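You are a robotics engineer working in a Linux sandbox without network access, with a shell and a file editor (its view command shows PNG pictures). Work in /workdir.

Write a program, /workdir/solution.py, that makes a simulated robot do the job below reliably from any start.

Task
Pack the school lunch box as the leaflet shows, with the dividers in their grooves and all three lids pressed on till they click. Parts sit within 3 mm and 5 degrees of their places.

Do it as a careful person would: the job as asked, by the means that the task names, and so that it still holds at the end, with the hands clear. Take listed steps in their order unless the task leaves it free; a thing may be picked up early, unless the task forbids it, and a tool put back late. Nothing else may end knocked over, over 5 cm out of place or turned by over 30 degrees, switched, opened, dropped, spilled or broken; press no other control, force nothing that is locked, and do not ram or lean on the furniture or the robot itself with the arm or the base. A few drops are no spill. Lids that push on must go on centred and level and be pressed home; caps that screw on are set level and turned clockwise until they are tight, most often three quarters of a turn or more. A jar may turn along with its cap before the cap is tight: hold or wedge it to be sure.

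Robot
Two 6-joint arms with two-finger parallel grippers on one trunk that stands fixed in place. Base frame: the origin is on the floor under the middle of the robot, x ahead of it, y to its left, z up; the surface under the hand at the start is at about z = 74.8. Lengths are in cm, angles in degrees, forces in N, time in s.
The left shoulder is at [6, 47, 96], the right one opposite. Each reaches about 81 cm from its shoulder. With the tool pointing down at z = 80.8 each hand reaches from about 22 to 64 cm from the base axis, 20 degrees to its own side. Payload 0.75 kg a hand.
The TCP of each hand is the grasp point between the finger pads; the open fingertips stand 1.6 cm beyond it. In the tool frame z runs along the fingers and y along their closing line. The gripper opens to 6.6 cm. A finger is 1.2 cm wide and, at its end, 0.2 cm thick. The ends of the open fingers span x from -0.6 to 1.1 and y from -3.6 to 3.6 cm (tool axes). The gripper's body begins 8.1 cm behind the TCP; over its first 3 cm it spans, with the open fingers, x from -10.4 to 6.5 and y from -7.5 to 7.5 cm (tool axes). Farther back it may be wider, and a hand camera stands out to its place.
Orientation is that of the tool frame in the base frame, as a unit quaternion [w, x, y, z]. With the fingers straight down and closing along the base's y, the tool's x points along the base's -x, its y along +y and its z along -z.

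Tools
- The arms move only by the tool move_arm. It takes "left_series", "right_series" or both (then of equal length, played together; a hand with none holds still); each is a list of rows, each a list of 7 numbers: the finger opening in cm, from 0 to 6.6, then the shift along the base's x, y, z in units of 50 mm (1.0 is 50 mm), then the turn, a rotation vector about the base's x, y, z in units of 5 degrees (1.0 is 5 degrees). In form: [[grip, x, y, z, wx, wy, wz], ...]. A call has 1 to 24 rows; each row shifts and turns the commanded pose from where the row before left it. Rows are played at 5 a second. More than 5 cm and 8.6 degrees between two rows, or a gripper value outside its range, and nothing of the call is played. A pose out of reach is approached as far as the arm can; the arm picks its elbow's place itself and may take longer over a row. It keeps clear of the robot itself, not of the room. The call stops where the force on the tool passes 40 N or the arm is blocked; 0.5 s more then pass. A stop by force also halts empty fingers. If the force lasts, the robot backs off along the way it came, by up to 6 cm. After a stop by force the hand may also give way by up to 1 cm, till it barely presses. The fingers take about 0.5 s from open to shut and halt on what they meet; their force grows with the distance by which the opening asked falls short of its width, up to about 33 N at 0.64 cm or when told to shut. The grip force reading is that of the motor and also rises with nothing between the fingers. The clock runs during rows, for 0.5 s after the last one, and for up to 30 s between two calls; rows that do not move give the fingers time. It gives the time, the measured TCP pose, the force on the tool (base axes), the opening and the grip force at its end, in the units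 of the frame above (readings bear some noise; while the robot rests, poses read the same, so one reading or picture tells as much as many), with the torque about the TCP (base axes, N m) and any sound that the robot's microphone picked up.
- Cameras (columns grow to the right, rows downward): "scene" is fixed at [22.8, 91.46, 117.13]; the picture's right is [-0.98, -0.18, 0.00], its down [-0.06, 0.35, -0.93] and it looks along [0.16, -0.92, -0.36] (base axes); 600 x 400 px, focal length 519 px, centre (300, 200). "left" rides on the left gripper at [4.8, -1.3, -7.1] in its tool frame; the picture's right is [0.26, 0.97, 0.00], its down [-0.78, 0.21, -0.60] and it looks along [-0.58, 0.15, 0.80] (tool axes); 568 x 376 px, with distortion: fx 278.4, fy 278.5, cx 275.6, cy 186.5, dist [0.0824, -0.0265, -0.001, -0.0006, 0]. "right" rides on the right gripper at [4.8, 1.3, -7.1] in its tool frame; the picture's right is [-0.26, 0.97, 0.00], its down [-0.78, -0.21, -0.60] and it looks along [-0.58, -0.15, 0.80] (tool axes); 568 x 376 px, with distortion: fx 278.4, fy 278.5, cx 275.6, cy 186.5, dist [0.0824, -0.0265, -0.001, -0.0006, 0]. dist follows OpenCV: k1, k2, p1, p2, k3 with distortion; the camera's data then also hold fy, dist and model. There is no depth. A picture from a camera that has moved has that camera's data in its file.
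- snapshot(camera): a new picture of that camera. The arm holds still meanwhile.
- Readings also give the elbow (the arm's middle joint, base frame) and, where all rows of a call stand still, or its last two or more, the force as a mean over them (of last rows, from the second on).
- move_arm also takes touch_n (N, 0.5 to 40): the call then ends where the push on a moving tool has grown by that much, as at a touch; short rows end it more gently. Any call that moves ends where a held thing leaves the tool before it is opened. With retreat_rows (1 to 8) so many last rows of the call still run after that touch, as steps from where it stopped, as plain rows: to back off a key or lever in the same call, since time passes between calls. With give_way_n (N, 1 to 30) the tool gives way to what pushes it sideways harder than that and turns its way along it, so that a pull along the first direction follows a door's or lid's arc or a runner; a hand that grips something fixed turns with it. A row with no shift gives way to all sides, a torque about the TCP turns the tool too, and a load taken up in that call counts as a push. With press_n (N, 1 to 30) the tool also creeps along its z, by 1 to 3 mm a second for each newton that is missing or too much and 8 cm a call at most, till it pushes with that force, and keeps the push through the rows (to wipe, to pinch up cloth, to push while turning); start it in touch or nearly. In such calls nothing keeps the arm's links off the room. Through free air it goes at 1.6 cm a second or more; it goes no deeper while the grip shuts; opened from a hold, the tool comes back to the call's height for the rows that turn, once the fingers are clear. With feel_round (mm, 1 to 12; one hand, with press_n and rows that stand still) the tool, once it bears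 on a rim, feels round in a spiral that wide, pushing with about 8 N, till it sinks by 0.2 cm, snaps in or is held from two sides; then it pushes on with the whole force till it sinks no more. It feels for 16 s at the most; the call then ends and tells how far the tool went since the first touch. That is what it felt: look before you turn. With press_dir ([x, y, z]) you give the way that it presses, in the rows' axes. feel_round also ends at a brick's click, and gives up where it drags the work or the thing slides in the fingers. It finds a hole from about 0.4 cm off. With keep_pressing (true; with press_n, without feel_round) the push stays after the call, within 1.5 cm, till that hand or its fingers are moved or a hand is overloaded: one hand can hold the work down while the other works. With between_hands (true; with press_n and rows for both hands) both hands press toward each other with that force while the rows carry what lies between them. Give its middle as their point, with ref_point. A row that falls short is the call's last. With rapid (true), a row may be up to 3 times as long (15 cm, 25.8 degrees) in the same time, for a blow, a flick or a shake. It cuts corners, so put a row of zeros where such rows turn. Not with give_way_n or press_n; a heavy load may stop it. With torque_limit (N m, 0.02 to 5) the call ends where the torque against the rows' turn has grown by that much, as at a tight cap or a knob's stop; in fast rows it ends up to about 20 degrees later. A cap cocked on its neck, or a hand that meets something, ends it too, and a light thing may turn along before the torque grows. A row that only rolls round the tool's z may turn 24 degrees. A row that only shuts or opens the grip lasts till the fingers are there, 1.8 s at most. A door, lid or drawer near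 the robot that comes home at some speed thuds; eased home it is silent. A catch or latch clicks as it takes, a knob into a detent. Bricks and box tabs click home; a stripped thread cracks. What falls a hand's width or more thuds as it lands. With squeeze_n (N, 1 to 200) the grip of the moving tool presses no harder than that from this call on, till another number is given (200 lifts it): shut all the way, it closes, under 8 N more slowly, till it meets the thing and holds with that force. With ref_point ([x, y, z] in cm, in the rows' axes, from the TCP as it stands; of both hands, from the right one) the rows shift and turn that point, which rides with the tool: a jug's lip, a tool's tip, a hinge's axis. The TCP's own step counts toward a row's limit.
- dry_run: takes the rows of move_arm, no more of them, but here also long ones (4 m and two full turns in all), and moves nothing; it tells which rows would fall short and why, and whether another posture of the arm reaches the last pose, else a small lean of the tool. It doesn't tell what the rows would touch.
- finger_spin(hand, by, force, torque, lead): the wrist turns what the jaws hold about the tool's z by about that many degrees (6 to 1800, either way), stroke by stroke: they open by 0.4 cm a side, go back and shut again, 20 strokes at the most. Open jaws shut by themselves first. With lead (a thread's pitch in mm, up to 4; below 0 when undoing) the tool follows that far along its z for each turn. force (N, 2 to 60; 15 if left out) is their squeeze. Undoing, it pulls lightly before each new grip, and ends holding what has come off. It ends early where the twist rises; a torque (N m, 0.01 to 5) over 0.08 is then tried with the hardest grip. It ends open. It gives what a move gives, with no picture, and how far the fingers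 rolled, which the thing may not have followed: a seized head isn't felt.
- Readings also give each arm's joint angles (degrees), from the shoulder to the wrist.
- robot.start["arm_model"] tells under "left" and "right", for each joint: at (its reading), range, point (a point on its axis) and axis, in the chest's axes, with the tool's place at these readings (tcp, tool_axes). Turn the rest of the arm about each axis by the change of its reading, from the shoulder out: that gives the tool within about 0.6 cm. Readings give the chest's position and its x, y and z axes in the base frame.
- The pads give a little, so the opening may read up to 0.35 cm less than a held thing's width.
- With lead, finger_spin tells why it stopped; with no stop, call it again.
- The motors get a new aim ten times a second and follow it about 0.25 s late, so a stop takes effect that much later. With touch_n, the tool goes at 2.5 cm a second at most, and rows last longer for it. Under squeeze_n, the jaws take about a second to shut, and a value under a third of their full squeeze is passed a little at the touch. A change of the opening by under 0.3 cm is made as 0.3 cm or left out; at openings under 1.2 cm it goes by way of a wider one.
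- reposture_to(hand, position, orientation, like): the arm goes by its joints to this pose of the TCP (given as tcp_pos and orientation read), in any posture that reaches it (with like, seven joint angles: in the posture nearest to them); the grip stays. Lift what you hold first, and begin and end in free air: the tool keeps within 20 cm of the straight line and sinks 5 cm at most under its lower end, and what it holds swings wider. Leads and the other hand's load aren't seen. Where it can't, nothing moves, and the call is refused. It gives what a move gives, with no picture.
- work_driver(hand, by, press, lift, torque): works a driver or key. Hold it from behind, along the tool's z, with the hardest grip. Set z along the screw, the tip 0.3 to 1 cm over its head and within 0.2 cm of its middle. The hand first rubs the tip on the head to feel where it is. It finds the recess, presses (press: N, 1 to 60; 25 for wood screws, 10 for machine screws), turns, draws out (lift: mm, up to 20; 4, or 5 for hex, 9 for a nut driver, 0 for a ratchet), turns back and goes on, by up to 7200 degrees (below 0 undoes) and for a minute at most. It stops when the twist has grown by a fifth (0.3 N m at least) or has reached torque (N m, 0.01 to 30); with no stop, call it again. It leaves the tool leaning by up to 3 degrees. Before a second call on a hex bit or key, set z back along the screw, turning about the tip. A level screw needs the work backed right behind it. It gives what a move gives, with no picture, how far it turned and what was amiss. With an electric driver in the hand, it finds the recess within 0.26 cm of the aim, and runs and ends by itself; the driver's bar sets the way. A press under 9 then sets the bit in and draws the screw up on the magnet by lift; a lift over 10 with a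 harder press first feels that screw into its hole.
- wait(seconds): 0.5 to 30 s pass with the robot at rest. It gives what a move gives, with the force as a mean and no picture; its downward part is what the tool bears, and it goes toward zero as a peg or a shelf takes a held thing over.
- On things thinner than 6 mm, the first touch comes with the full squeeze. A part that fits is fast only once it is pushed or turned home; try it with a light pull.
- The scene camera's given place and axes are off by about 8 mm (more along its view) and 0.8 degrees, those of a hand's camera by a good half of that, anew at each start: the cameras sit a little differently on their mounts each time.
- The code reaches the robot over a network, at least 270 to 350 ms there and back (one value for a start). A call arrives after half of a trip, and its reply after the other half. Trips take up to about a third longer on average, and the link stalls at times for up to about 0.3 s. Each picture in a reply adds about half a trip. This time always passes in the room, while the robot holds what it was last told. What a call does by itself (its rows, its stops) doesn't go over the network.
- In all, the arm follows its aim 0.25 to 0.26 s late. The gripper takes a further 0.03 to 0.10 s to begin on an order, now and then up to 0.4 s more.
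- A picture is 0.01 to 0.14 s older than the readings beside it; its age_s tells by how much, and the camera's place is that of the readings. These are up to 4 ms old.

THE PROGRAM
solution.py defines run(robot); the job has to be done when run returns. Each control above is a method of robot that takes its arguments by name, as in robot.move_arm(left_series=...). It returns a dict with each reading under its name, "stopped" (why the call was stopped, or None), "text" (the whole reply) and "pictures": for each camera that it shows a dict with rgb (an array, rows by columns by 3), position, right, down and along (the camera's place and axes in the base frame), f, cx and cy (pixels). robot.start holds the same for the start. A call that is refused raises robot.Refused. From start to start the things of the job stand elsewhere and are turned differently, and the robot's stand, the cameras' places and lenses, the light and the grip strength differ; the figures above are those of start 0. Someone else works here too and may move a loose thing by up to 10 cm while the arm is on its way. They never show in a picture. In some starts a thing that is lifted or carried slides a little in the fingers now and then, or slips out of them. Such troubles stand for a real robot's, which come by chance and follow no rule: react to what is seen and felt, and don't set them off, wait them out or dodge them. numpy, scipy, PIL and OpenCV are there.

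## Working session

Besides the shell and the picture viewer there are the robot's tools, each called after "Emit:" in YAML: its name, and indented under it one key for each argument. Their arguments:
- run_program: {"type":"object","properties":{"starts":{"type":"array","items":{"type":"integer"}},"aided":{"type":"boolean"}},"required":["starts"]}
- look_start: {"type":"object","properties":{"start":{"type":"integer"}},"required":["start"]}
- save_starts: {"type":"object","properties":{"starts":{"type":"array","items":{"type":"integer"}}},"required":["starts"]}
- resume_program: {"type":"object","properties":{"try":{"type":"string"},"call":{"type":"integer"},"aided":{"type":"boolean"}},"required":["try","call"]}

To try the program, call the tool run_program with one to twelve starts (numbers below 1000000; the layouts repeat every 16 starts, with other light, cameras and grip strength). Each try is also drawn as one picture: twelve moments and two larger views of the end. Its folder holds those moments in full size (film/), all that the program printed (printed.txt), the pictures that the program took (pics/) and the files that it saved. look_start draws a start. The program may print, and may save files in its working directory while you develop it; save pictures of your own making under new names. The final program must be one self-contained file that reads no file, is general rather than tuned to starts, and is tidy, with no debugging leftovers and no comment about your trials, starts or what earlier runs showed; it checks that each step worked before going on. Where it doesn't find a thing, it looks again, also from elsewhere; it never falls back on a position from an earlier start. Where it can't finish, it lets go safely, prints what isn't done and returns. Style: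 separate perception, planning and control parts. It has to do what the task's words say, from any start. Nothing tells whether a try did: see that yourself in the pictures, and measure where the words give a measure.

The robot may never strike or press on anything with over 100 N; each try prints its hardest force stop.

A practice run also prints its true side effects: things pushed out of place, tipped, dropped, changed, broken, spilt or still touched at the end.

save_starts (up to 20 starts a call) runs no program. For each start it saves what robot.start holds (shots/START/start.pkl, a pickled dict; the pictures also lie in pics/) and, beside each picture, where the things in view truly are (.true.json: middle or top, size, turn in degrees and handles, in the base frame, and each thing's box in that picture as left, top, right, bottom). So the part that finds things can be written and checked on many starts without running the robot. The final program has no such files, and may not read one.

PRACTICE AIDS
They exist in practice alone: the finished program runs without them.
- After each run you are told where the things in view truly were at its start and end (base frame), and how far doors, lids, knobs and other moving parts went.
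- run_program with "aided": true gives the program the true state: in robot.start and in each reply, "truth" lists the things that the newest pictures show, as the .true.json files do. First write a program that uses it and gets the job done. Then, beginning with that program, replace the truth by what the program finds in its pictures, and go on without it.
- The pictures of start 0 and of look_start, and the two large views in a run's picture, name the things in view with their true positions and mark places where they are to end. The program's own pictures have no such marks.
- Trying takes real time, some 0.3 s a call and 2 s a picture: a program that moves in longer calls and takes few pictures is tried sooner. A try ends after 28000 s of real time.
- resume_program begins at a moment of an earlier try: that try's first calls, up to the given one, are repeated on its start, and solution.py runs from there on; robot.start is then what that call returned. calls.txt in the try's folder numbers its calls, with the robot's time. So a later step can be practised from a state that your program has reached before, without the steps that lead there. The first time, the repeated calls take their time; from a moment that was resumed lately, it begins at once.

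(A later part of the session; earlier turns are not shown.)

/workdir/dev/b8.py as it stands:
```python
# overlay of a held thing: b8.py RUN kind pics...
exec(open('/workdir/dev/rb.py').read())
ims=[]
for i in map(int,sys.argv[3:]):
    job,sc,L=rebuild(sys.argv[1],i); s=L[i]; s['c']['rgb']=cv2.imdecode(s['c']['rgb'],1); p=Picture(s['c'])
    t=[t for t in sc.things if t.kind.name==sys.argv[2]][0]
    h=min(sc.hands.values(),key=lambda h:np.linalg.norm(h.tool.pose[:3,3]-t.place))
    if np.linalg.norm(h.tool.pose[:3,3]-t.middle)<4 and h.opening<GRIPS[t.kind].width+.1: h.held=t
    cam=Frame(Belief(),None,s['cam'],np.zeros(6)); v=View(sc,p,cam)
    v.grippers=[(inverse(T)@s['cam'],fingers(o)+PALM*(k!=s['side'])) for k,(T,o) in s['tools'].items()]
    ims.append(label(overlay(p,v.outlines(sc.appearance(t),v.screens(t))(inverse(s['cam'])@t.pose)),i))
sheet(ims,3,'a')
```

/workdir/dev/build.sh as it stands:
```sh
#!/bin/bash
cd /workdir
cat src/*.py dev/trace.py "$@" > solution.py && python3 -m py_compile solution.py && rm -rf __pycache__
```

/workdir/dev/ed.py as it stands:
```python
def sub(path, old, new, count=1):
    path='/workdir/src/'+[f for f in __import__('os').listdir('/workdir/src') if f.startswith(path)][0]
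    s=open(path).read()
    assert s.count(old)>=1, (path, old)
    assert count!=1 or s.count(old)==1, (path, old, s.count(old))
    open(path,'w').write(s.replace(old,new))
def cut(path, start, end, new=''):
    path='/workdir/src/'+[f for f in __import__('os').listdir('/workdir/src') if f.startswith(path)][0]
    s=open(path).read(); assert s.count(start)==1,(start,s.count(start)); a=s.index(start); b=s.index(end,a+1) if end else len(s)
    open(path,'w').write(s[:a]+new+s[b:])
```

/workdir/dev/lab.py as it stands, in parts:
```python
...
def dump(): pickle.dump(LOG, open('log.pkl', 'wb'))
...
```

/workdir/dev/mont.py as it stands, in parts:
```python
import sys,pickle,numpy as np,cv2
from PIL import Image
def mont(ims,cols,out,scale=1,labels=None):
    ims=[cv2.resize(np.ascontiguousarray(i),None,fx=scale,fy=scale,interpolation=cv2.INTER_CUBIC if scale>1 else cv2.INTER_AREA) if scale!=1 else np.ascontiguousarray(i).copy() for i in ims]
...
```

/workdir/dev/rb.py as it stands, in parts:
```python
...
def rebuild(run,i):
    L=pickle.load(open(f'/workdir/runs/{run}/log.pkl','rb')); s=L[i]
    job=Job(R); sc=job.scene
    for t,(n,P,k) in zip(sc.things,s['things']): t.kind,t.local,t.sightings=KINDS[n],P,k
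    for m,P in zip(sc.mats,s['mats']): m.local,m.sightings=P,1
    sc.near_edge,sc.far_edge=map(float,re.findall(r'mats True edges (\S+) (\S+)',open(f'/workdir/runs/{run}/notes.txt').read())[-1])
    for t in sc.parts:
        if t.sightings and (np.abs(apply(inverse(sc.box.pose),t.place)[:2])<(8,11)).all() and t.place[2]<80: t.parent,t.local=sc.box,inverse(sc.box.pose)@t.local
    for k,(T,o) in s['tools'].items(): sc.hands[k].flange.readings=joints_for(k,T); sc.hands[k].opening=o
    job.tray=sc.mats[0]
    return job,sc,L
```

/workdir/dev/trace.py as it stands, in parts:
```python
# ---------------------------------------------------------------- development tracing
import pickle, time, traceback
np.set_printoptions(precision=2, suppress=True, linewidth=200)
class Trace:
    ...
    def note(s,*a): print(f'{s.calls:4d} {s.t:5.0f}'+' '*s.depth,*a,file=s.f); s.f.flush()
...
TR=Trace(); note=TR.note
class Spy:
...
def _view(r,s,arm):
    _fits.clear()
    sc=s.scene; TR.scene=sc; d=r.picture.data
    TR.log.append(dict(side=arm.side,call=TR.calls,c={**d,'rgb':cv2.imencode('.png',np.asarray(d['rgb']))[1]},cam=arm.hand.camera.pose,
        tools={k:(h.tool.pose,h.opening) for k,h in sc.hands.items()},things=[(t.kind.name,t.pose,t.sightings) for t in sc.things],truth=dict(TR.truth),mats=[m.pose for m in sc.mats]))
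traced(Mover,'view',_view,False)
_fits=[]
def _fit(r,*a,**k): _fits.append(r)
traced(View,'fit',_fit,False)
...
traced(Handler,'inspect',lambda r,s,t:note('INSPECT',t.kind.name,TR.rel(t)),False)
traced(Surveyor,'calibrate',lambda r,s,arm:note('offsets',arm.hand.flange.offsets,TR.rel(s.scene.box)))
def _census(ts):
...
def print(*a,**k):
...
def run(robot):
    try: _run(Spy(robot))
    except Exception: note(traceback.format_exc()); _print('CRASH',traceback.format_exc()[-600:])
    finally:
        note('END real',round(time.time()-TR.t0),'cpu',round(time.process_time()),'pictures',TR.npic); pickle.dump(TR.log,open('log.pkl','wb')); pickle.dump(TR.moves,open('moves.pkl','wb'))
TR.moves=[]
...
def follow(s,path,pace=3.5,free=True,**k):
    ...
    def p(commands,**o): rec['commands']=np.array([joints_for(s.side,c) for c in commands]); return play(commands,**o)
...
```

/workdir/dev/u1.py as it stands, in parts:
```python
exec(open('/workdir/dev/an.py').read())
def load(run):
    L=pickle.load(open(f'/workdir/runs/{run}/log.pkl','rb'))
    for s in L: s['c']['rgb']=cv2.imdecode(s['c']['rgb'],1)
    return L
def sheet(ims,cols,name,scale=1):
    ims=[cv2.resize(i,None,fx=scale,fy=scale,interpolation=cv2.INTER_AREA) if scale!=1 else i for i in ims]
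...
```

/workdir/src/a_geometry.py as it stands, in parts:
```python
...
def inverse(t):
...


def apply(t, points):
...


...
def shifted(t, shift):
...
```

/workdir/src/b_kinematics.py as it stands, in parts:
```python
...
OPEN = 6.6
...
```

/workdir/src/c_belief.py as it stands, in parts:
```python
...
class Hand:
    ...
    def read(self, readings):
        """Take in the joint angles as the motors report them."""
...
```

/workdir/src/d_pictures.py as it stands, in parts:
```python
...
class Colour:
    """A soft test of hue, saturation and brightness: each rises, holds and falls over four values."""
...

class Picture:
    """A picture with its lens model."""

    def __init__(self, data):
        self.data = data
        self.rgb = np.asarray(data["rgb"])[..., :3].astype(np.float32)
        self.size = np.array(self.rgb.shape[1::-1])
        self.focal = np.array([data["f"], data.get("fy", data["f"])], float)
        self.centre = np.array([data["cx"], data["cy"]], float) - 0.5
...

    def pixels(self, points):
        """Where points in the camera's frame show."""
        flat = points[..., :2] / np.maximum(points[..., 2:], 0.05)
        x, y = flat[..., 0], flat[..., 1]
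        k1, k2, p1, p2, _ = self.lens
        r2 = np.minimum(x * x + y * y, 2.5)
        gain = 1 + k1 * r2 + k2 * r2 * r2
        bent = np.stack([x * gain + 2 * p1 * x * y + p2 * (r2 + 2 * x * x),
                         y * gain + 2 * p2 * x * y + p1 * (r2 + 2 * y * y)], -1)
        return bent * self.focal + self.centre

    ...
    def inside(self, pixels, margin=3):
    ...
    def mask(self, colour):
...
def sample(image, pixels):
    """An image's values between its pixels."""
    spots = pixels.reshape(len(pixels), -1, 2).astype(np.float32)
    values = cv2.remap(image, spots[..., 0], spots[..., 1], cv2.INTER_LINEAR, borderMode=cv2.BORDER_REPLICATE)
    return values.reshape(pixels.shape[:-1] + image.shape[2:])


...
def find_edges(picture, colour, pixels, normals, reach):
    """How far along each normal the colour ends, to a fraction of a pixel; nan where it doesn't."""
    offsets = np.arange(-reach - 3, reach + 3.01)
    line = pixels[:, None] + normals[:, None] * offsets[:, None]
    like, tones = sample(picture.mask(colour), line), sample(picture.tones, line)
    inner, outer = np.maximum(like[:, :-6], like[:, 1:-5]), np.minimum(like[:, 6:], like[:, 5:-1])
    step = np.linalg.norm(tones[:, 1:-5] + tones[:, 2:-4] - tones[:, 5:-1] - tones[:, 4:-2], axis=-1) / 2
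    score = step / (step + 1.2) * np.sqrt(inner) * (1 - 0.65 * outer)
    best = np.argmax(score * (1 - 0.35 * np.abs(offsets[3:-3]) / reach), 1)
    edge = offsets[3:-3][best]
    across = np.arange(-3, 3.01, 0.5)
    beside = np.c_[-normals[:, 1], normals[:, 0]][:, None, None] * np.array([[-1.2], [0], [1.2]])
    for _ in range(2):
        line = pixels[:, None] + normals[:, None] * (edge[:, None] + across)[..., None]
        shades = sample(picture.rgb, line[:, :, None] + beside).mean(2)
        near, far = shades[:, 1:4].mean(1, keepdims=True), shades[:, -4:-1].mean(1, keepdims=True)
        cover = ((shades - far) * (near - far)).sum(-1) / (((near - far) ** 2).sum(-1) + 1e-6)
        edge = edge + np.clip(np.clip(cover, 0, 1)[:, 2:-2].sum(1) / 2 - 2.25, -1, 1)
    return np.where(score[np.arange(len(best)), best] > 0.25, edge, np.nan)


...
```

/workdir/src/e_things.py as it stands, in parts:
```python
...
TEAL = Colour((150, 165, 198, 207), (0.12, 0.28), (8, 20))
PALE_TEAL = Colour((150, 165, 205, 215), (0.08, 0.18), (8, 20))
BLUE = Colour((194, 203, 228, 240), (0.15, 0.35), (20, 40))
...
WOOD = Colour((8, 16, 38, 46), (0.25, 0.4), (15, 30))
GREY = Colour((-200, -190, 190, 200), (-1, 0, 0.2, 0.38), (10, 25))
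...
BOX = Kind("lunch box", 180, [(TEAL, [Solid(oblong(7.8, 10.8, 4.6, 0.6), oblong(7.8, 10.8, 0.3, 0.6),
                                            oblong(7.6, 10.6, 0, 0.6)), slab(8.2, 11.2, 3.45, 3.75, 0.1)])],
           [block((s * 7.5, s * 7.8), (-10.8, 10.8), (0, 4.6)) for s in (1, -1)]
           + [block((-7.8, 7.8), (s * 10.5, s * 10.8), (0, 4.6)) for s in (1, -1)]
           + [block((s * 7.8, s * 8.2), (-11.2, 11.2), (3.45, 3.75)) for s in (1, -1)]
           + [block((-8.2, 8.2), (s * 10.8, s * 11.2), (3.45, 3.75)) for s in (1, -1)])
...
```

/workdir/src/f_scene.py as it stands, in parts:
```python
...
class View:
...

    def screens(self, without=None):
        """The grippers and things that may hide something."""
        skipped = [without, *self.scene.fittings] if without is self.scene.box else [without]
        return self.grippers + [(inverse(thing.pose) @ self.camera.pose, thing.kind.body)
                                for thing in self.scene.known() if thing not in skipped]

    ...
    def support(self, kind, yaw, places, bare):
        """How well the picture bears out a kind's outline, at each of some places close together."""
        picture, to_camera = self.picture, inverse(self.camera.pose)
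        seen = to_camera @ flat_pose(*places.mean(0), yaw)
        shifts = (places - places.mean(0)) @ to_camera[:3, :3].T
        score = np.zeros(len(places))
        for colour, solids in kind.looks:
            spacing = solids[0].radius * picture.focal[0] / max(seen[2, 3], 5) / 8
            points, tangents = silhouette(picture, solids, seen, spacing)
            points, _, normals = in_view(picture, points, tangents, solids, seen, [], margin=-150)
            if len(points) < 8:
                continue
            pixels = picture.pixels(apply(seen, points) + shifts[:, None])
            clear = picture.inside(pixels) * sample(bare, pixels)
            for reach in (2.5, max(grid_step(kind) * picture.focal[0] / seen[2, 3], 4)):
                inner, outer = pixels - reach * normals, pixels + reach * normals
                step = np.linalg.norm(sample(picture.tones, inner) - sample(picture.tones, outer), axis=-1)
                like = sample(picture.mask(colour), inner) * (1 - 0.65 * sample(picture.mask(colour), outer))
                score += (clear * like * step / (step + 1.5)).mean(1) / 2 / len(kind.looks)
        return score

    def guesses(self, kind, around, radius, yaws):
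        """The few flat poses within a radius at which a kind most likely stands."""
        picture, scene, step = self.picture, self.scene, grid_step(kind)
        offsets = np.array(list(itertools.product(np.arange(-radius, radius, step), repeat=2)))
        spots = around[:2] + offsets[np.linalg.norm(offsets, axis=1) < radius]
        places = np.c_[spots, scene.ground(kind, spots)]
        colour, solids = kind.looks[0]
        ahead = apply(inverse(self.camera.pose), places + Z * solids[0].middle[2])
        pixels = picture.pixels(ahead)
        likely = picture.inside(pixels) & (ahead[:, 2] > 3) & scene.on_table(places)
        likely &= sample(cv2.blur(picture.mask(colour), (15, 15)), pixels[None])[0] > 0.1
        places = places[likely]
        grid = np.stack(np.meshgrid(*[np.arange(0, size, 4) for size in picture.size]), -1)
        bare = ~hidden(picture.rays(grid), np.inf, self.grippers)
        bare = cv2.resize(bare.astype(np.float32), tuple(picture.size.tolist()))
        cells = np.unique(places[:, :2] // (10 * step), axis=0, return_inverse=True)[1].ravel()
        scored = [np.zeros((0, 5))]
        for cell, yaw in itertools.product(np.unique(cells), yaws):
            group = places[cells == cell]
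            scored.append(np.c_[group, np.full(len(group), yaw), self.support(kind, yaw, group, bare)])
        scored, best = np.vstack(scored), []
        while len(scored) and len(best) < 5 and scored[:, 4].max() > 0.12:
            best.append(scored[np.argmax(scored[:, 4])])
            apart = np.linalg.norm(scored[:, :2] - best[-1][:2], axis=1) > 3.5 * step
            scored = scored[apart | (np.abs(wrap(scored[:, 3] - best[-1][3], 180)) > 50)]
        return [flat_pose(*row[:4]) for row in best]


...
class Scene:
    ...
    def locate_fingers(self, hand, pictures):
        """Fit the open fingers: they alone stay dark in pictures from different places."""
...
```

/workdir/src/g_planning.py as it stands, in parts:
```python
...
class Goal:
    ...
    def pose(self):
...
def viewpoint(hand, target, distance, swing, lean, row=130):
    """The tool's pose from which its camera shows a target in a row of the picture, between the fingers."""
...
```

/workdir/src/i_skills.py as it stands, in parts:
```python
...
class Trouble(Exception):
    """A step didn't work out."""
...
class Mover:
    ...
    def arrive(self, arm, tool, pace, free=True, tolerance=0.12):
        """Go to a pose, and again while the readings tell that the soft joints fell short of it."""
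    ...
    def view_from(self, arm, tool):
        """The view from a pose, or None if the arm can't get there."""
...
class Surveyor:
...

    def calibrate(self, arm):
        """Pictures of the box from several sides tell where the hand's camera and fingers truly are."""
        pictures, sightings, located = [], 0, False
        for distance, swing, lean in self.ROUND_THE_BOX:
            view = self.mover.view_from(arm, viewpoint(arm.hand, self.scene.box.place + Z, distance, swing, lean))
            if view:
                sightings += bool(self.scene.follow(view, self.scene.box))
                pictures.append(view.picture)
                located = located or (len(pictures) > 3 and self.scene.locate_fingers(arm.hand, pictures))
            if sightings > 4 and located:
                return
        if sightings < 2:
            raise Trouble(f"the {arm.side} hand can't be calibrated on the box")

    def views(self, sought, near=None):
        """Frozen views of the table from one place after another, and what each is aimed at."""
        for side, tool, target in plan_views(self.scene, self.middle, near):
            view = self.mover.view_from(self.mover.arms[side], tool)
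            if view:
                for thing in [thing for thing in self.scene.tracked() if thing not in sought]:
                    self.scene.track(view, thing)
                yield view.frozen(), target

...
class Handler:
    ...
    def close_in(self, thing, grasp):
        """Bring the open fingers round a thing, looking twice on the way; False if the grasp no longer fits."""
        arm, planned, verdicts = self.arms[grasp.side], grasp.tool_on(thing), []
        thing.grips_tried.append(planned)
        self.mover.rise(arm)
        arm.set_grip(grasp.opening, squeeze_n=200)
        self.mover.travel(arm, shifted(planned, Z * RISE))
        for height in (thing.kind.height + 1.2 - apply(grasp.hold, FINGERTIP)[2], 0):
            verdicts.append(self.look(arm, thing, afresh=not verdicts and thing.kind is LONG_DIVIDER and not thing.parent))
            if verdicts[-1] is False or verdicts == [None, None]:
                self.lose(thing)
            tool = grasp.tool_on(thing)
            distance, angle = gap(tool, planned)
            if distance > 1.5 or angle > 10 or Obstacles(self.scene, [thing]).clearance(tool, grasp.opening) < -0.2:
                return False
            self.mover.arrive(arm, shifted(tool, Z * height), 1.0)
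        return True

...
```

View /workdir/tmp/a.png

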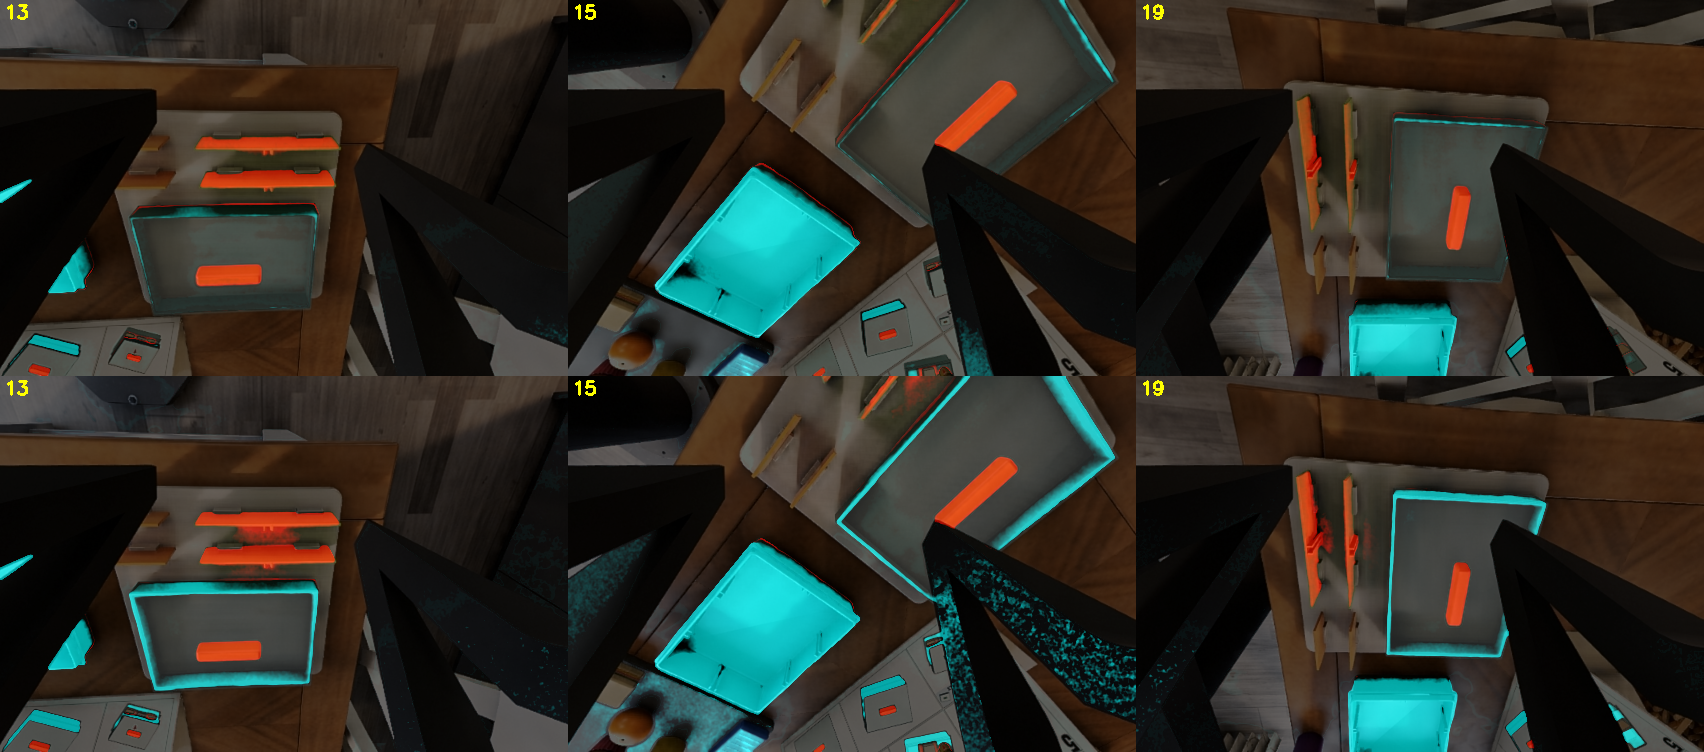

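```bash
cd /workdir; cat > dev/wb2.py <<'E'
exec(open('/workdir/dev/u1.py').read())
import glob
for d in sorted(glob.glob('/workdir/runs/01[678]_*/log.pkl')):
    if os.path.getsize(d)>3e8: continue
    L=pickle.load(open(d,'rb'))[:26]; out={'left':[],'right':[]}
    for s in L:
        s['c']['rgb']=cv2.imdecode(s['c']['rgb'],1); p=Picture(s['c']); n,P,k=s['things'][0]
        if not k: continue
        a=apply(inverse(s['cam'])@P,BOX.wire)
        if a[:,2].min()<3: continue
        m=np.zeros(p.rgb.shape[:2],np.uint8); cv2.fillConvexPoly(m,cv2.convexHull(p.pixels(a).astype(np.int32)),1)
        m=(m>0)&(p.mask(TEAL)>.5)&(p.hsv[...,1]>.4)
        if m.sum()>3000:
            c=p.rgb[m]; out[s['side']].append(np.median(c[:,2]/c[:,1]))
    print(d.split('/')[-2],' | '.join(f"{np.median(v[:5]):.2f} sd{np.std(v):.3f} n{len(v)} all{np.median(v):.2f}" for v in out.values()))
E
python3 dev/wb2.py; cat src/c_belief.py | sed -n 95,152p
```

```text
016_start32 1.07 sd0.008 n9 all1.08 | 1.08 sd0.014 n14 all1.08
016_start33 1.03 sd0.011 n13 all1.03 | 1.08 sd0.018 n11 all1.08
016_start34 1.03 sd0.035 n11 all1.02 | 1.05 sd0.013 n12 all1.05
016_start35 1.07 sd0.021 n11 all1.07 | 1.11 sd0.017 n11 all1.12
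016_start36 1.09 sd0.018 n11 all1.08 | 1.10 sd0.015 n12 all1.11
016_start37 1.09 sd0.005 n11 all1.09 | 1.11 sd0.015 n12 all1.12
016_start38 1.11 sd0.032 n11 all1.10 | 1.12 sd0.009 n11 all1.13
016_start39 1.08 sd0.022 n11 all1.08 | 1.08 sd0.015 n12 all1.10
016_start40 1.05 sd0.032 n11 all1.04 | 1.10 sd0.017 n12 all1.11
016_start41 1.11 sd0.038 n13 all1.10 | 1.15 sd0.016 n10 all1.16
016_start42 nan sdnan n11 allnan | 1.08 sd0.012 n10 all1.08
016_start43 1.08 sd0.017 n11 all1.07 | 1.10 sd0.017 n10 all1.10
017_start45 1.13 sd0.007 n11 all1.13 | 1.15 sd0.012 n14 all1.16
017_start46 1.02 sd0.031 n12 all1.02 | 1.11 sd0.008 n11 all1.11
017_start47 1.05 sd0.008 n8 all1.05 | 1.08 sd0.019 n15 all1.08
017_start48 0.99 sd0.012 n10 all1.00 | 0.99 sd0.016 n14 all1.00
017_start49 1.05 sd0.025 n13 all1.05 | 1.09 sd0.017 n10 all1.09
017_start51 1.06 sd0.008 n12 all1.06 | 1.09 sd0.020 n13 all1.09
017_start54 1.06 sd0.007 n10 all1.06 | 1.07 sd0.016 n10 all1.07
017_start56 1.07 sd0.032 n11 all1.07 | 1.05 sd0.017 n11 all1.07
017_start57 1.12 sd0.029 n12 all1.12 | 1.12 sd0.030 n13 all1.12
017_start58 1.03 sd0.023 n9 all1.03 | 1.03 sd0.015 n15 all1.04
017_start59 1.12 sd0.014 n10 all1.13 | 1.11 sd0.016 n14 all1.11
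018_start60 1.16 sd0.023 n11 all1.15 | 1.14 sd0.018 n12 all1.15
018_start65 1.10 sd0.021 n14 all1.10 | 1.10 sd0.015 n8 all1.10
        self.local = self.local @ nudge(step)


class Flange:
    """The frame at an arm's end: its joints' readings are off by unknown angles."""

    def __init__(self, belief, side):
        self.belief, self.side = belief, side
        self.readings, self.offsets = np.zeros(6), np.zeros(6)
        self.slot = belief.add(self, [0.9, 0.7, 0.7, 2.5, 2.0, 4.0])

    @property
    def pose(self):
        return tool_at(self.side, self.readings + self.offsets)

    def sensitivity(self, at):
        _, points, axes = chain(self.side, self.readings + self.offsets)
        rows = np.zeros((6, len(self.belief.covariance)))
        rows[:3, self.slot] = at[:3, :3].T @ np.cross(axes, at[:3, 3] - points).T * DEG
        rows[3:, self.slot] = at[:3, :3].T @ axes.T
        return rows

    def correct(self, step):
        self.offsets = self.offsets + step


def camera_mount(side):
    """The hand camera's nominal pose in the tool frame."""
    sign = 1 if side == "left" else -1
    right, along = np.array([0.2565 * sign, 0.9665, 0.0]), np.array([-0.5762, 0.153 * sign, 0.8028])
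    along /= np.linalg.norm(along)
    right = (right - along * (right @ along)) / np.linalg.norm(right)
    return pose([4.8, -1.3 * sign, -7.05], np.stack([right, np.cross(along, right), along], 1))


class Hand:
    """Where a hand's fingers and camera truly are, given its arm's readings."""
    FLEX = [0.07, 0.07, 0.07, 0.12, 0.12, 0.12]

    def __init__(self, belief, side):
        self.belief, self.side = belief, side
        self.flange = Flange(belief, side)
        self.flex = Frame(belief, self.flange, np.eye(4), self.FLEX)
        self.tool = Frame(belief, self.flex, np.eye(4), [0.1, 0.1, 0.15, 0.2, 0.2, 0.2])
        self.camera = Frame(belief, self.tool, camera_mount(side), [0.35, 0.35, 0.5, 0.4, 0.4, 0.4])
        self.opening = OPEN
        self.held = None

    def read(self, readings):
        """Take in the joint angles as the motors report them."""
        travel = np.linalg.norm(readings - self.flange.readings)
        self.belief.fade(self.flex, np.exp(-travel / 60), self.FLEX)
        self.flange.readings = readings

    def readings_for(self, tool):
        """What the joints will read when the tool truly is at a pose."""
        flange = tool @ inverse(self.flex.local @ self.tool.local)
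        return joints_for(self.side, flange) - self.flange.offsets/workdir/dev/wb2.py:14: RuntimeWarning: divide by zero encountered in divide
  c=p.rgb[m]; out[s['side']].append(np.median(c[:,2]/c[:,1]))
/workdir/dev/wb2.py:14: RuntimeWarning: invalid value encountered in divide
  c=p.rgb[m]; out[s['side']].append(np.median(c[:,2]/c[:,1]))
```

```bash
cd /workdir; cat dev/ed.py; grep -n "\.rgb\|\.hsv\|\.tones\|\.glare\|\.mask(\|Picture(" src/*.py
```

```text
def sub(path, old, new, count=1):
    path='/workdir/src/'+[f for f in __import__('os').listdir('/workdir/src') if f.startswith(path)][0]
    s=open(path).read()
    assert s.count(old)>=1, (path, old)
    assert count!=1 or s.count(old)==1, (path, old, s.count(old))
    open(path,'w').write(s.replace(old,new))
def cut(path, start, end, new=''):
    path='/workdir/src/'+[f for f in __import__('os').listdir('/workdir/src') if f.startswith(path)][0]
    s=open(path).read(); assert s.count(start)==1,(start,s.count(start)); a=s.index(start); b=s.index(end,a+1) if end else len(s)
    open(path,'w').write(s[:a]+new+s[b:])
src/d_pictures.py:25:        self.rgb = np.asarray(data["rgb"])[..., :3].astype(np.float32)
src/d_pictures.py:26:        self.size = np.array(self.rgb.shape[1::-1])
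src/d_pictures.py:32:        smooth = cv2.GaussianBlur(self.rgb, (0, 0), 0.8)
src/d_pictures.py:33:        self.hsv, self.tones = cv2.cvtColor(smooth, cv2.COLOR_RGB2HSV), np.sqrt(smooth)
src/d_pictures.py:35:        self.glare = (palest > max(0.93 * np.percentile(palest, 99.5), 200)).astype(np.float32)
src/d_pictures.py:62:            self.masks[colour] = colour(self.hsv).astype(np.float32)
src/d_pictures.py:125:    like, tones = sample(picture.mask(colour), line), sample(picture.tones, line)
src/d_pictures.py:135:        shades = sample(picture.rgb, line[:, :, None] + beside).mean(2)
src/d_pictures.py:175:        washed = sample(picture.glare, np.vstack([pixels - 3 * normals for _, _, pixels, normals in parts])) > 0.5
src/f_scene.py:92:                step = np.linalg.norm(sample(picture.tones, inner) - sample(picture.tones, outer), axis=-1)
src/f_scene.py:93:                like = sample(picture.mask(colour), inner) * (1 - 0.65 * sample(picture.mask(colour), outer))
src/f_scene.py:107:        likely &= sample(cv2.blur(picture.mask(colour), (15, 15)), pixels[None])[0] > 0.1
src/f_scene.py:144:        self.votes += weights * sample(picture.mask(WOOD) - picture.mask(GREY), pixels)
src/f_scene.py:363:        picture = Picture({**pictures[0].data, "rgb": np.sort([picture.rgb for picture in pictures], 0)[-2]})
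src/i_skills.py:118:        picture = Picture(self.robot.snapshot(camera=arm.side)["pictures"][arm.side])
```

```bash
cd /workdir; python3 - <<'E'
exec(open('dev/ed.py').read())
cut('d_','class Picture:','    def pixels(self, points):','''def as_bytes(shares):
    return np.round(shares * 255).astype(np.uint8)


class Picture:
    """A picture with its lens model. Its warmth is the factor by which it has too little blue."""

    def __init__(self, data, warmth=1.0):
        self.data = data
        self.rgb = np.ascontiguousarray(np.asarray(data["rgb"])[..., :3], np.uint8)
        self.gains = np.array([warmth ** -0.6, 1, warmth], np.float32)
        self.size = np.array(self.rgb.shape[1::-1])
        self.focal = np.array([data["f"], data.get("fy", data["f"])], float)
        self.centre = np.array([data["cx"], data["cy"]], float) - 0.5
        self.lens = np.array(data.get("dist", np.zeros(5)), float)
        u, _, vt = np.linalg.svd(np.stack([data["right"], data["down"], data["along"]], 1))
        self.given = pose(data["position"], u @ vt)
        smooth = self.smoothed()
        palest = smooth.min(-1)
        self.tones = as_bytes(np.sqrt(smooth / 255))
        self.glare = as_bytes(palest > max(0.93 * np.percentile(palest, 99.5), 200))
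        self.masks = {}

    def smoothed(self):
        return cv2.GaussianBlur(self.rgb.astype(np.float32), (0, 0), 0.8)

    @functools.lru_cache(maxsize=1)
    def hsv(self):
        """The colours without the cast; what is washed out to white stays so."""
        smooth = self.smoothed()
        return cv2.cvtColor(smooth * self.gains / (1 + (self.gains - 1) * smooth / 255), cv2.COLOR_RGB2HSV)

''')
sub('d_','self.masks[colour] = colour(self.hsv).astype(np.float32)','self.masks[colour] = as_bytes(colour(self.hsv()))')
sub('d_','''"""An image's values between its pixels."""''','''"""An image's values between its pixels, from 0 to 1."""''')
sub('d_','return values.reshape(pixels.shape[:-1] + image.shape[2:])','return values.reshape(pixels.shape[:-1] + image.shape[2:]) / np.float32(255)')
sub('d_','step / (step + 1.2)','step / (step + 0.075)')
sub('d_','.sum(-1) + 1e-6)','.sum(-1) + 1e-9)')
sub('f_','step / (step + 1.5)','step / (step + 0.094)')
sub('f_','sample(picture.mask(WOOD) - picture.mask(GREY), pixels)','(sample(picture.mask(WOOD), pixels) - sample(picture.mask(GREY), pixels))')
sub('f_','bare = cv2.resize(bare.astype(np.float32), tuple(picture.size.tolist()))','bare = cv2.resize(as_bytes(bare), tuple(picture.size.tolist()))')
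sub('f_','''    def screens(self, without=None):''','''    def warmth(self):
        """By what factor the picture has too little blue, judged by the box."""
        pixels = self.picture.pixels(apply(inverse(self.camera.pose) @ self.scene.box.pose, 0.8 * BOX.wire))
        teal = sample(self.picture.mask(TEAL), pixels) * self.picture.inside(pixels)
        _, green, blue = teal @ sample(self.picture.rgb, pixels) + 1
        return np.clip(BLUE_TO_GREEN * green / blue, 0.85, 1.25)

    def screens(self, without=None):''')
sub('e_','''PALE_TEAL = Colour((150, 165, 205, 215)''','''BLUE_TO_GREEN = 1.09  # in the box's teal, under white light
PALE_TEAL = Colour((142, 160, 205, 215)''')
sub('c_','''        self.opening = OPEN
        self.held = None''','''        self.opening, self.held, self.warmth = OPEN, None, 1.0''')
sub('i_','["pictures"][arm.side])','["pictures"][arm.side], arm.hand.warmth)')
cut('i_','    def calibrate(self, arm):','    def views(','''    def calibrate(self, arm):
        """Pictures of the box from several sides tell the camera's colour cast, and where it and the fingers truly are."""
        pictures, warmths, located = [], [], False
        for distance, swing, lean in self.ROUND_THE_BOX:
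            view = self.mover.view_from(arm, viewpoint(arm.hand, self.scene.box.place + Z, distance, swing, lean))
            if view:
                if self.scene.follow(view, self.scene.box):
                    warmths.append(view.warmth())
                    arm.hand.warmth = np.median(warmths)
                pictures.append(view.picture)
                located = located or (len(pictures) > 3 and self.scene.locate_fingers(arm.hand, pictures))
            if len(warmths) > 4 and located:
                return
        if len(warmths) < 2:
            raise Trouble(f"the {arm.side} hand can't be calibrated on the box")

''')
sub('i_','self.mover.arrive(arm, shifted(tool, Z * height), 1.0)','self.mover.arrive(arm, shifted(tool, thing.pose[:3, 2] * height), 1.0)')
E
python3 - <<'E'
import re
s=open('/workdir/dev/trace.py').read()
s=s.replace("""TR.log.append(dict(side=arm.side,call=TR.calls,c={**d,'rgb':cv2.imencode('.png',np.asarray(d['rgb']))[1]},cam=arm.hand.camera.pose,""","""TR.log.append(dict(side=arm.side,call=TR.calls,c={**d,'rgb':None},warmth=arm.hand.warmth,cam=arm.hand.camera.pose,""")
s=s.replace("""mats=[m.pose for m in sc.mats]))
""","""mats=[m.pose for m in sc.mats]))
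    with open('log.pkls','ab') as f: pickle.dump(TR.log[-1],f)
    TR.log[-1]=dict(side=arm.side)
""")
s=s.replace("pickle.dump(TR.log,open('log.pkl','wb')); ","")
s=s.replace("'pictures',TR.npic)","'pictures',TR.npic,'MB',resource.getrusage(resource.RUSAGE_SELF).ru_maxrss//1024)").replace("import pickle, time, traceback","import pickle, time, traceback, resource")
s=s.replace("note('offsets',arm.hand.flange.offsets,","note('offsets',arm.hand.flange.offsets,'w%.2f'%arm.hand.warmth,")
open('/workdir/dev/trace.py','w').write(s)
s=open('/workdir/dev/u1.py').read()
s=s.replace("""def load(run):
    L=pickle.load(open(f'/workdir/runs/{run}/log.pkl','rb'))
    for s in L: s['c']['rgb']=cv2.imdecode(s['c']['rgb'],1)
    return L
""","""import glob
def readlog(run):
    d=f'/workdir/runs/{run}'
    if os.path.exists(d+'/log.pkl'): return pickle.load(open(d+'/log.pkl','rb'))
    L=[]; fs=sorted(glob.glob(d+'/pics/*.png'),key=lambda f:int(os.path.basename(f).split('_')[0]))[3:]
    with open(d+'/log.pkls','rb') as f:
        while f.peek(1): L.append(pickle.load(f)); L[-1]['file']=fs[len(L)-1] if len(L)<=len(fs) else None
    return L
def fetch(s):
    r=s['c']['rgb']
    if r is None: s['c']['rgb']=np.ascontiguousarray(cv2.imread(s['file'])[...,::-1])
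    elif r.ndim<3: s['c']['rgb']=cv2.imdecode(r,1)
    return s
def pic(s): return Picture(fetch(s)['c'],s.get('warmth',1.0))
class Lazy(list):
    def __getitem__(s,i):
        r=list.__getitem__(s,i)
        return [fetch(x) for x in r] if isinstance(i,slice) else fetch(r)
def load(run): return Lazy(readlog(run))
""")
s=s.replace("Picture(s['c'])","pic(s)")
open('/workdir/dev/u1.py','w').write(s)
s=open('/workdir/dev/rb.py').read()
s=s.replace("L=pickle.load(open(f'/workdir/runs/{run}/log.pkl','rb')); s=L[i]","L=load(run); s=L[i]")
open('/workdir/dev/rb.py','w').write(s)
s=open('/workdir/dev/b8.py').read()
s=s.replace("s['c']['rgb']=cv2.imdecode(s['c']['rgb'],1); p=Picture(s['c'])","p=pic(s)")
open('/workdir/dev/b8.py','w').write(s)
E
cat dev/b6.py dev/fin.py dev/st.py; grep -ln "log.pkl" dev/*.py
```

```text
exec(open('/workdir/dev/rb.py').read())
ims=[]
for i in map(int,sys.argv[2:]):
    job,sc,L=rebuild(sys.argv[1],i); s=L[i]; s['c']['rgb']=cv2.imdecode(s['c']['rgb'],1); p=Picture(s['c']); k=1.3
    for t in sc.parts:
        if t.kind in DIVIDERS and t.parent and t.local[2,3]<.6: sc.fix(t,t.local)
    cam=Frame(Belief(),None,s['cam'],np.zeros(6)); v=View(sc,p,cam)
    v.grippers=[(inverse(T)@s['cam'],fingers(o)+PALM*(h!=s['side'])) for h,(T,o) in s['tools'].items()]
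    im=cv2.resize(gam(p.rgb,.75),None,fx=k,fy=k,interpolation=cv2.INTER_CUBIC)
    for t in sc.tracked():
        if np.linalg.norm(t.place[:2]-sc.box.place[:2])>12: continue
        for c,Q,x,nn in v.outlines(sc.appearance(t),v.screens(t))(inverse(s['cam'])@t.pose):
            e=find_edges(p,c,x,nn,3)
            for a,b in zip(x,e):
                cv2.circle(im,tuple(np.round(((a+.5)*k-.5)*8).astype(int).tolist()),12,((0,255,0) if t is not sc.box else (255,255,255)) if abs(b)<1 else (255,255,0) if abs(b)<2 else (255,0,0),-1,cv2.LINE_AA,3)
        if t is sc.box:
            f=v.fit(BOX,t.pose,np.diag([.15,.15,.1,.3,.3,.5])**2,v.screens(t)); print(i,f.matched,f.expected,round(f.visible,2))
    ims.append(label(im,i))
sheet(ims,2,'a')
exec(open('/workdir/dev/an.py').read())
import glob
G={'freezer block':[(0,0)],'sandwich quarter':[(3.5,0),(-3.5,0)],'purple snack pot':[(3.83,7.13)],'yellow snack pot':[(-3.83,7.13)],'chocolate muffin':[(3.83,-7.13)],'satsuma':[(-3.83,-7.13)],'lunch box lid':[(0,0)]}
for f in sorted(glob.glob(f'/workdir/runs/{sys.argv[1]}*/log.pkl')):
    L=pickle.load(open(f,'rb')); T=L[-1]['truth']
    if not T: continue
    out=[]
    for n,gs in G.items():
        last=next((s for s in L[::-1] if n in s['truth']),None)
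        # box truth at the time when this thing's truth last changed
        k=len(L)-1
        while k and L[k-1]['truth'].get(n) is not None and L[k-1]['truth'][n]==L[k]['truth'][n]: k-=1
        b=L[k]['truth']['teal lunch box'][0]; B=flat_pose(*b['centre'][:2],74.8,b['yaw']+90)
        for t in T.get(n,[]):
            p=apply(inverse(B),t['centre']); e=min((p[:2]-g for g in gs),key=np.linalg.norm)
            out.append(f"{n.split()[0][:4]} {np.linalg.norm(e):.2f}"+(f"/{wrap(t['yaw']-b['yaw'],90):.0f}" if n[:4] in('free','sand') else '')+(f"t{t['tilt']}" if t['tilt']>2 else ''))
    print(f[14:25],' '.join(out))
import re,sys,glob,numpy as np,collections
np.set_printoptions(precision=2,suppress=True,linewidth=200)
D=collections.defaultdict(list)
for a in sys.argv[1:]:
  for f in sorted(glob.glob(f'/workdir/runs/{a}*/notes.txt')):
    for l in open(f):
        m=re.search(r'INSPECT (.*?) true \[(.*?)\] .*est \[(.*?)\]',l)
        if m and m[1]!='lunch box':
            t,e=np.array(m[2].split(),float),np.array(m[3].split(),float)
            if abs(t[0])<8 and abs(t[1])<11 and np.linalg.norm(e-t)<1.5: D[m[1]].append((e-t,f[14:25],l.split()[0]))
for k,v in D.items():
    E=np.array([x[0] for x in v]); r=np.linalg.norm(E[:,:2],axis=1); w=np.argsort(-r)[:3]
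    print(f'{k:18s} n{len(E):3d} mean',E.mean(0),'sd',E.std(0),'worst',[(round(float(r[i]),2),v[i][1][2:3]+v[i][1][9:],v[i][2]) for i in w])
dev/b7.py
dev/base0.py
dev/c2.py
dev/fin.py
dev/lab.py
dev/mont.py
dev/sh1.py
dev/t7.py
dev/t8.py
dev/trace.py
dev/u1.py
dev/wb2.py
```

```bash
cd /workdir; sed -i "s#for f in sorted(glob.glob(f'/workdir/runs/{sys.argv\[1\]}\*/log.pkl')):#for f in sorted(glob.glob(f'/workdir/runs/{sys.argv[1]}*')):#; s#L=pickle.load(open(f,'rb')); T#L=readlog(f[14:]); T#; s#dev/an.py#dev/u1.py#; s#f\[14:25\]#f[14:]#" dev/fin.py; sed -i "s/s\['c'\]\['rgb'\]=cv2.imdecode(s\['c'\]\['rgb'\],1); p=Picture(s\['c'\])/p=pic(s)/" dev/b6.py; python3 dev/b6.py 018_start65 200 240 260; python3 dev/fin.py 018_start65; python3 - <<'E'
import pickle,glob,collections,itertools
C=collections.defaultdict(collections.Counter)
for f in glob.glob('/workdir/runs/01[678]_*/moves.pkl'):
    M=pickle.load(open(f,'rb'))
    for k,g in itertools.groupby(M,key=lambda m:(m['pace'],m['free'],m['held'])):
        if k[0]==.5 and k[1] and k[2]: C[k[2]][len(list(g))]+=1
for k,v in C.items(): print(k,sorted(v.items()))
E
```

```text
200 176 183 0.74
240 136 138 0.18
260 231 247 0.83
018_start65 free 0.10/-1 sand 0.02/-1 sand 0.02/-1 purp 0.13 yell 0.11 choc 0.12 sats 0.13 lunc 0.00
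long divider [(1, 15), (2, 14), (3, 9), (4, 7), (5, 2), (6, 1), (7, 1)]
short divider [(1, 24), (2, 10), (3, 6), (4, 2), (5, 2)]
freezer block [(1, 15), (2, 6), (3, 2), (4, 2)]
sandwich [(1, 22), (2, 12), (3, 2), (4, 1)]
yellow pot [(1, 18), (2, 5), (3, 3)]
purple pot lid [(1, 7), (2, 2), (3, 2), (4, 2), (7, 1)]
muffin [(1, 16), (2, 6), (3, 3)]
satsuma [(1, 13), (2, 1), (3, 2), (4, 1), (7, 1)]
closed purple pot [(1, 6), (2, 4), (3, 1), (4, 1)]
closed yellow pot [(1, 9), (2, 2), (3, 1)]
box lid [(1, 6), (2, 3), (3, 5), (4, 1)]
purple pot [(1, 14), (2, 4), (3, 1), (4, 1)]
yellow pot lid [(1, 3), (2, 4), (3, 3)]
```

```bash
cd /workdir; bash dev/build.sh
```

```text
(no output)
```

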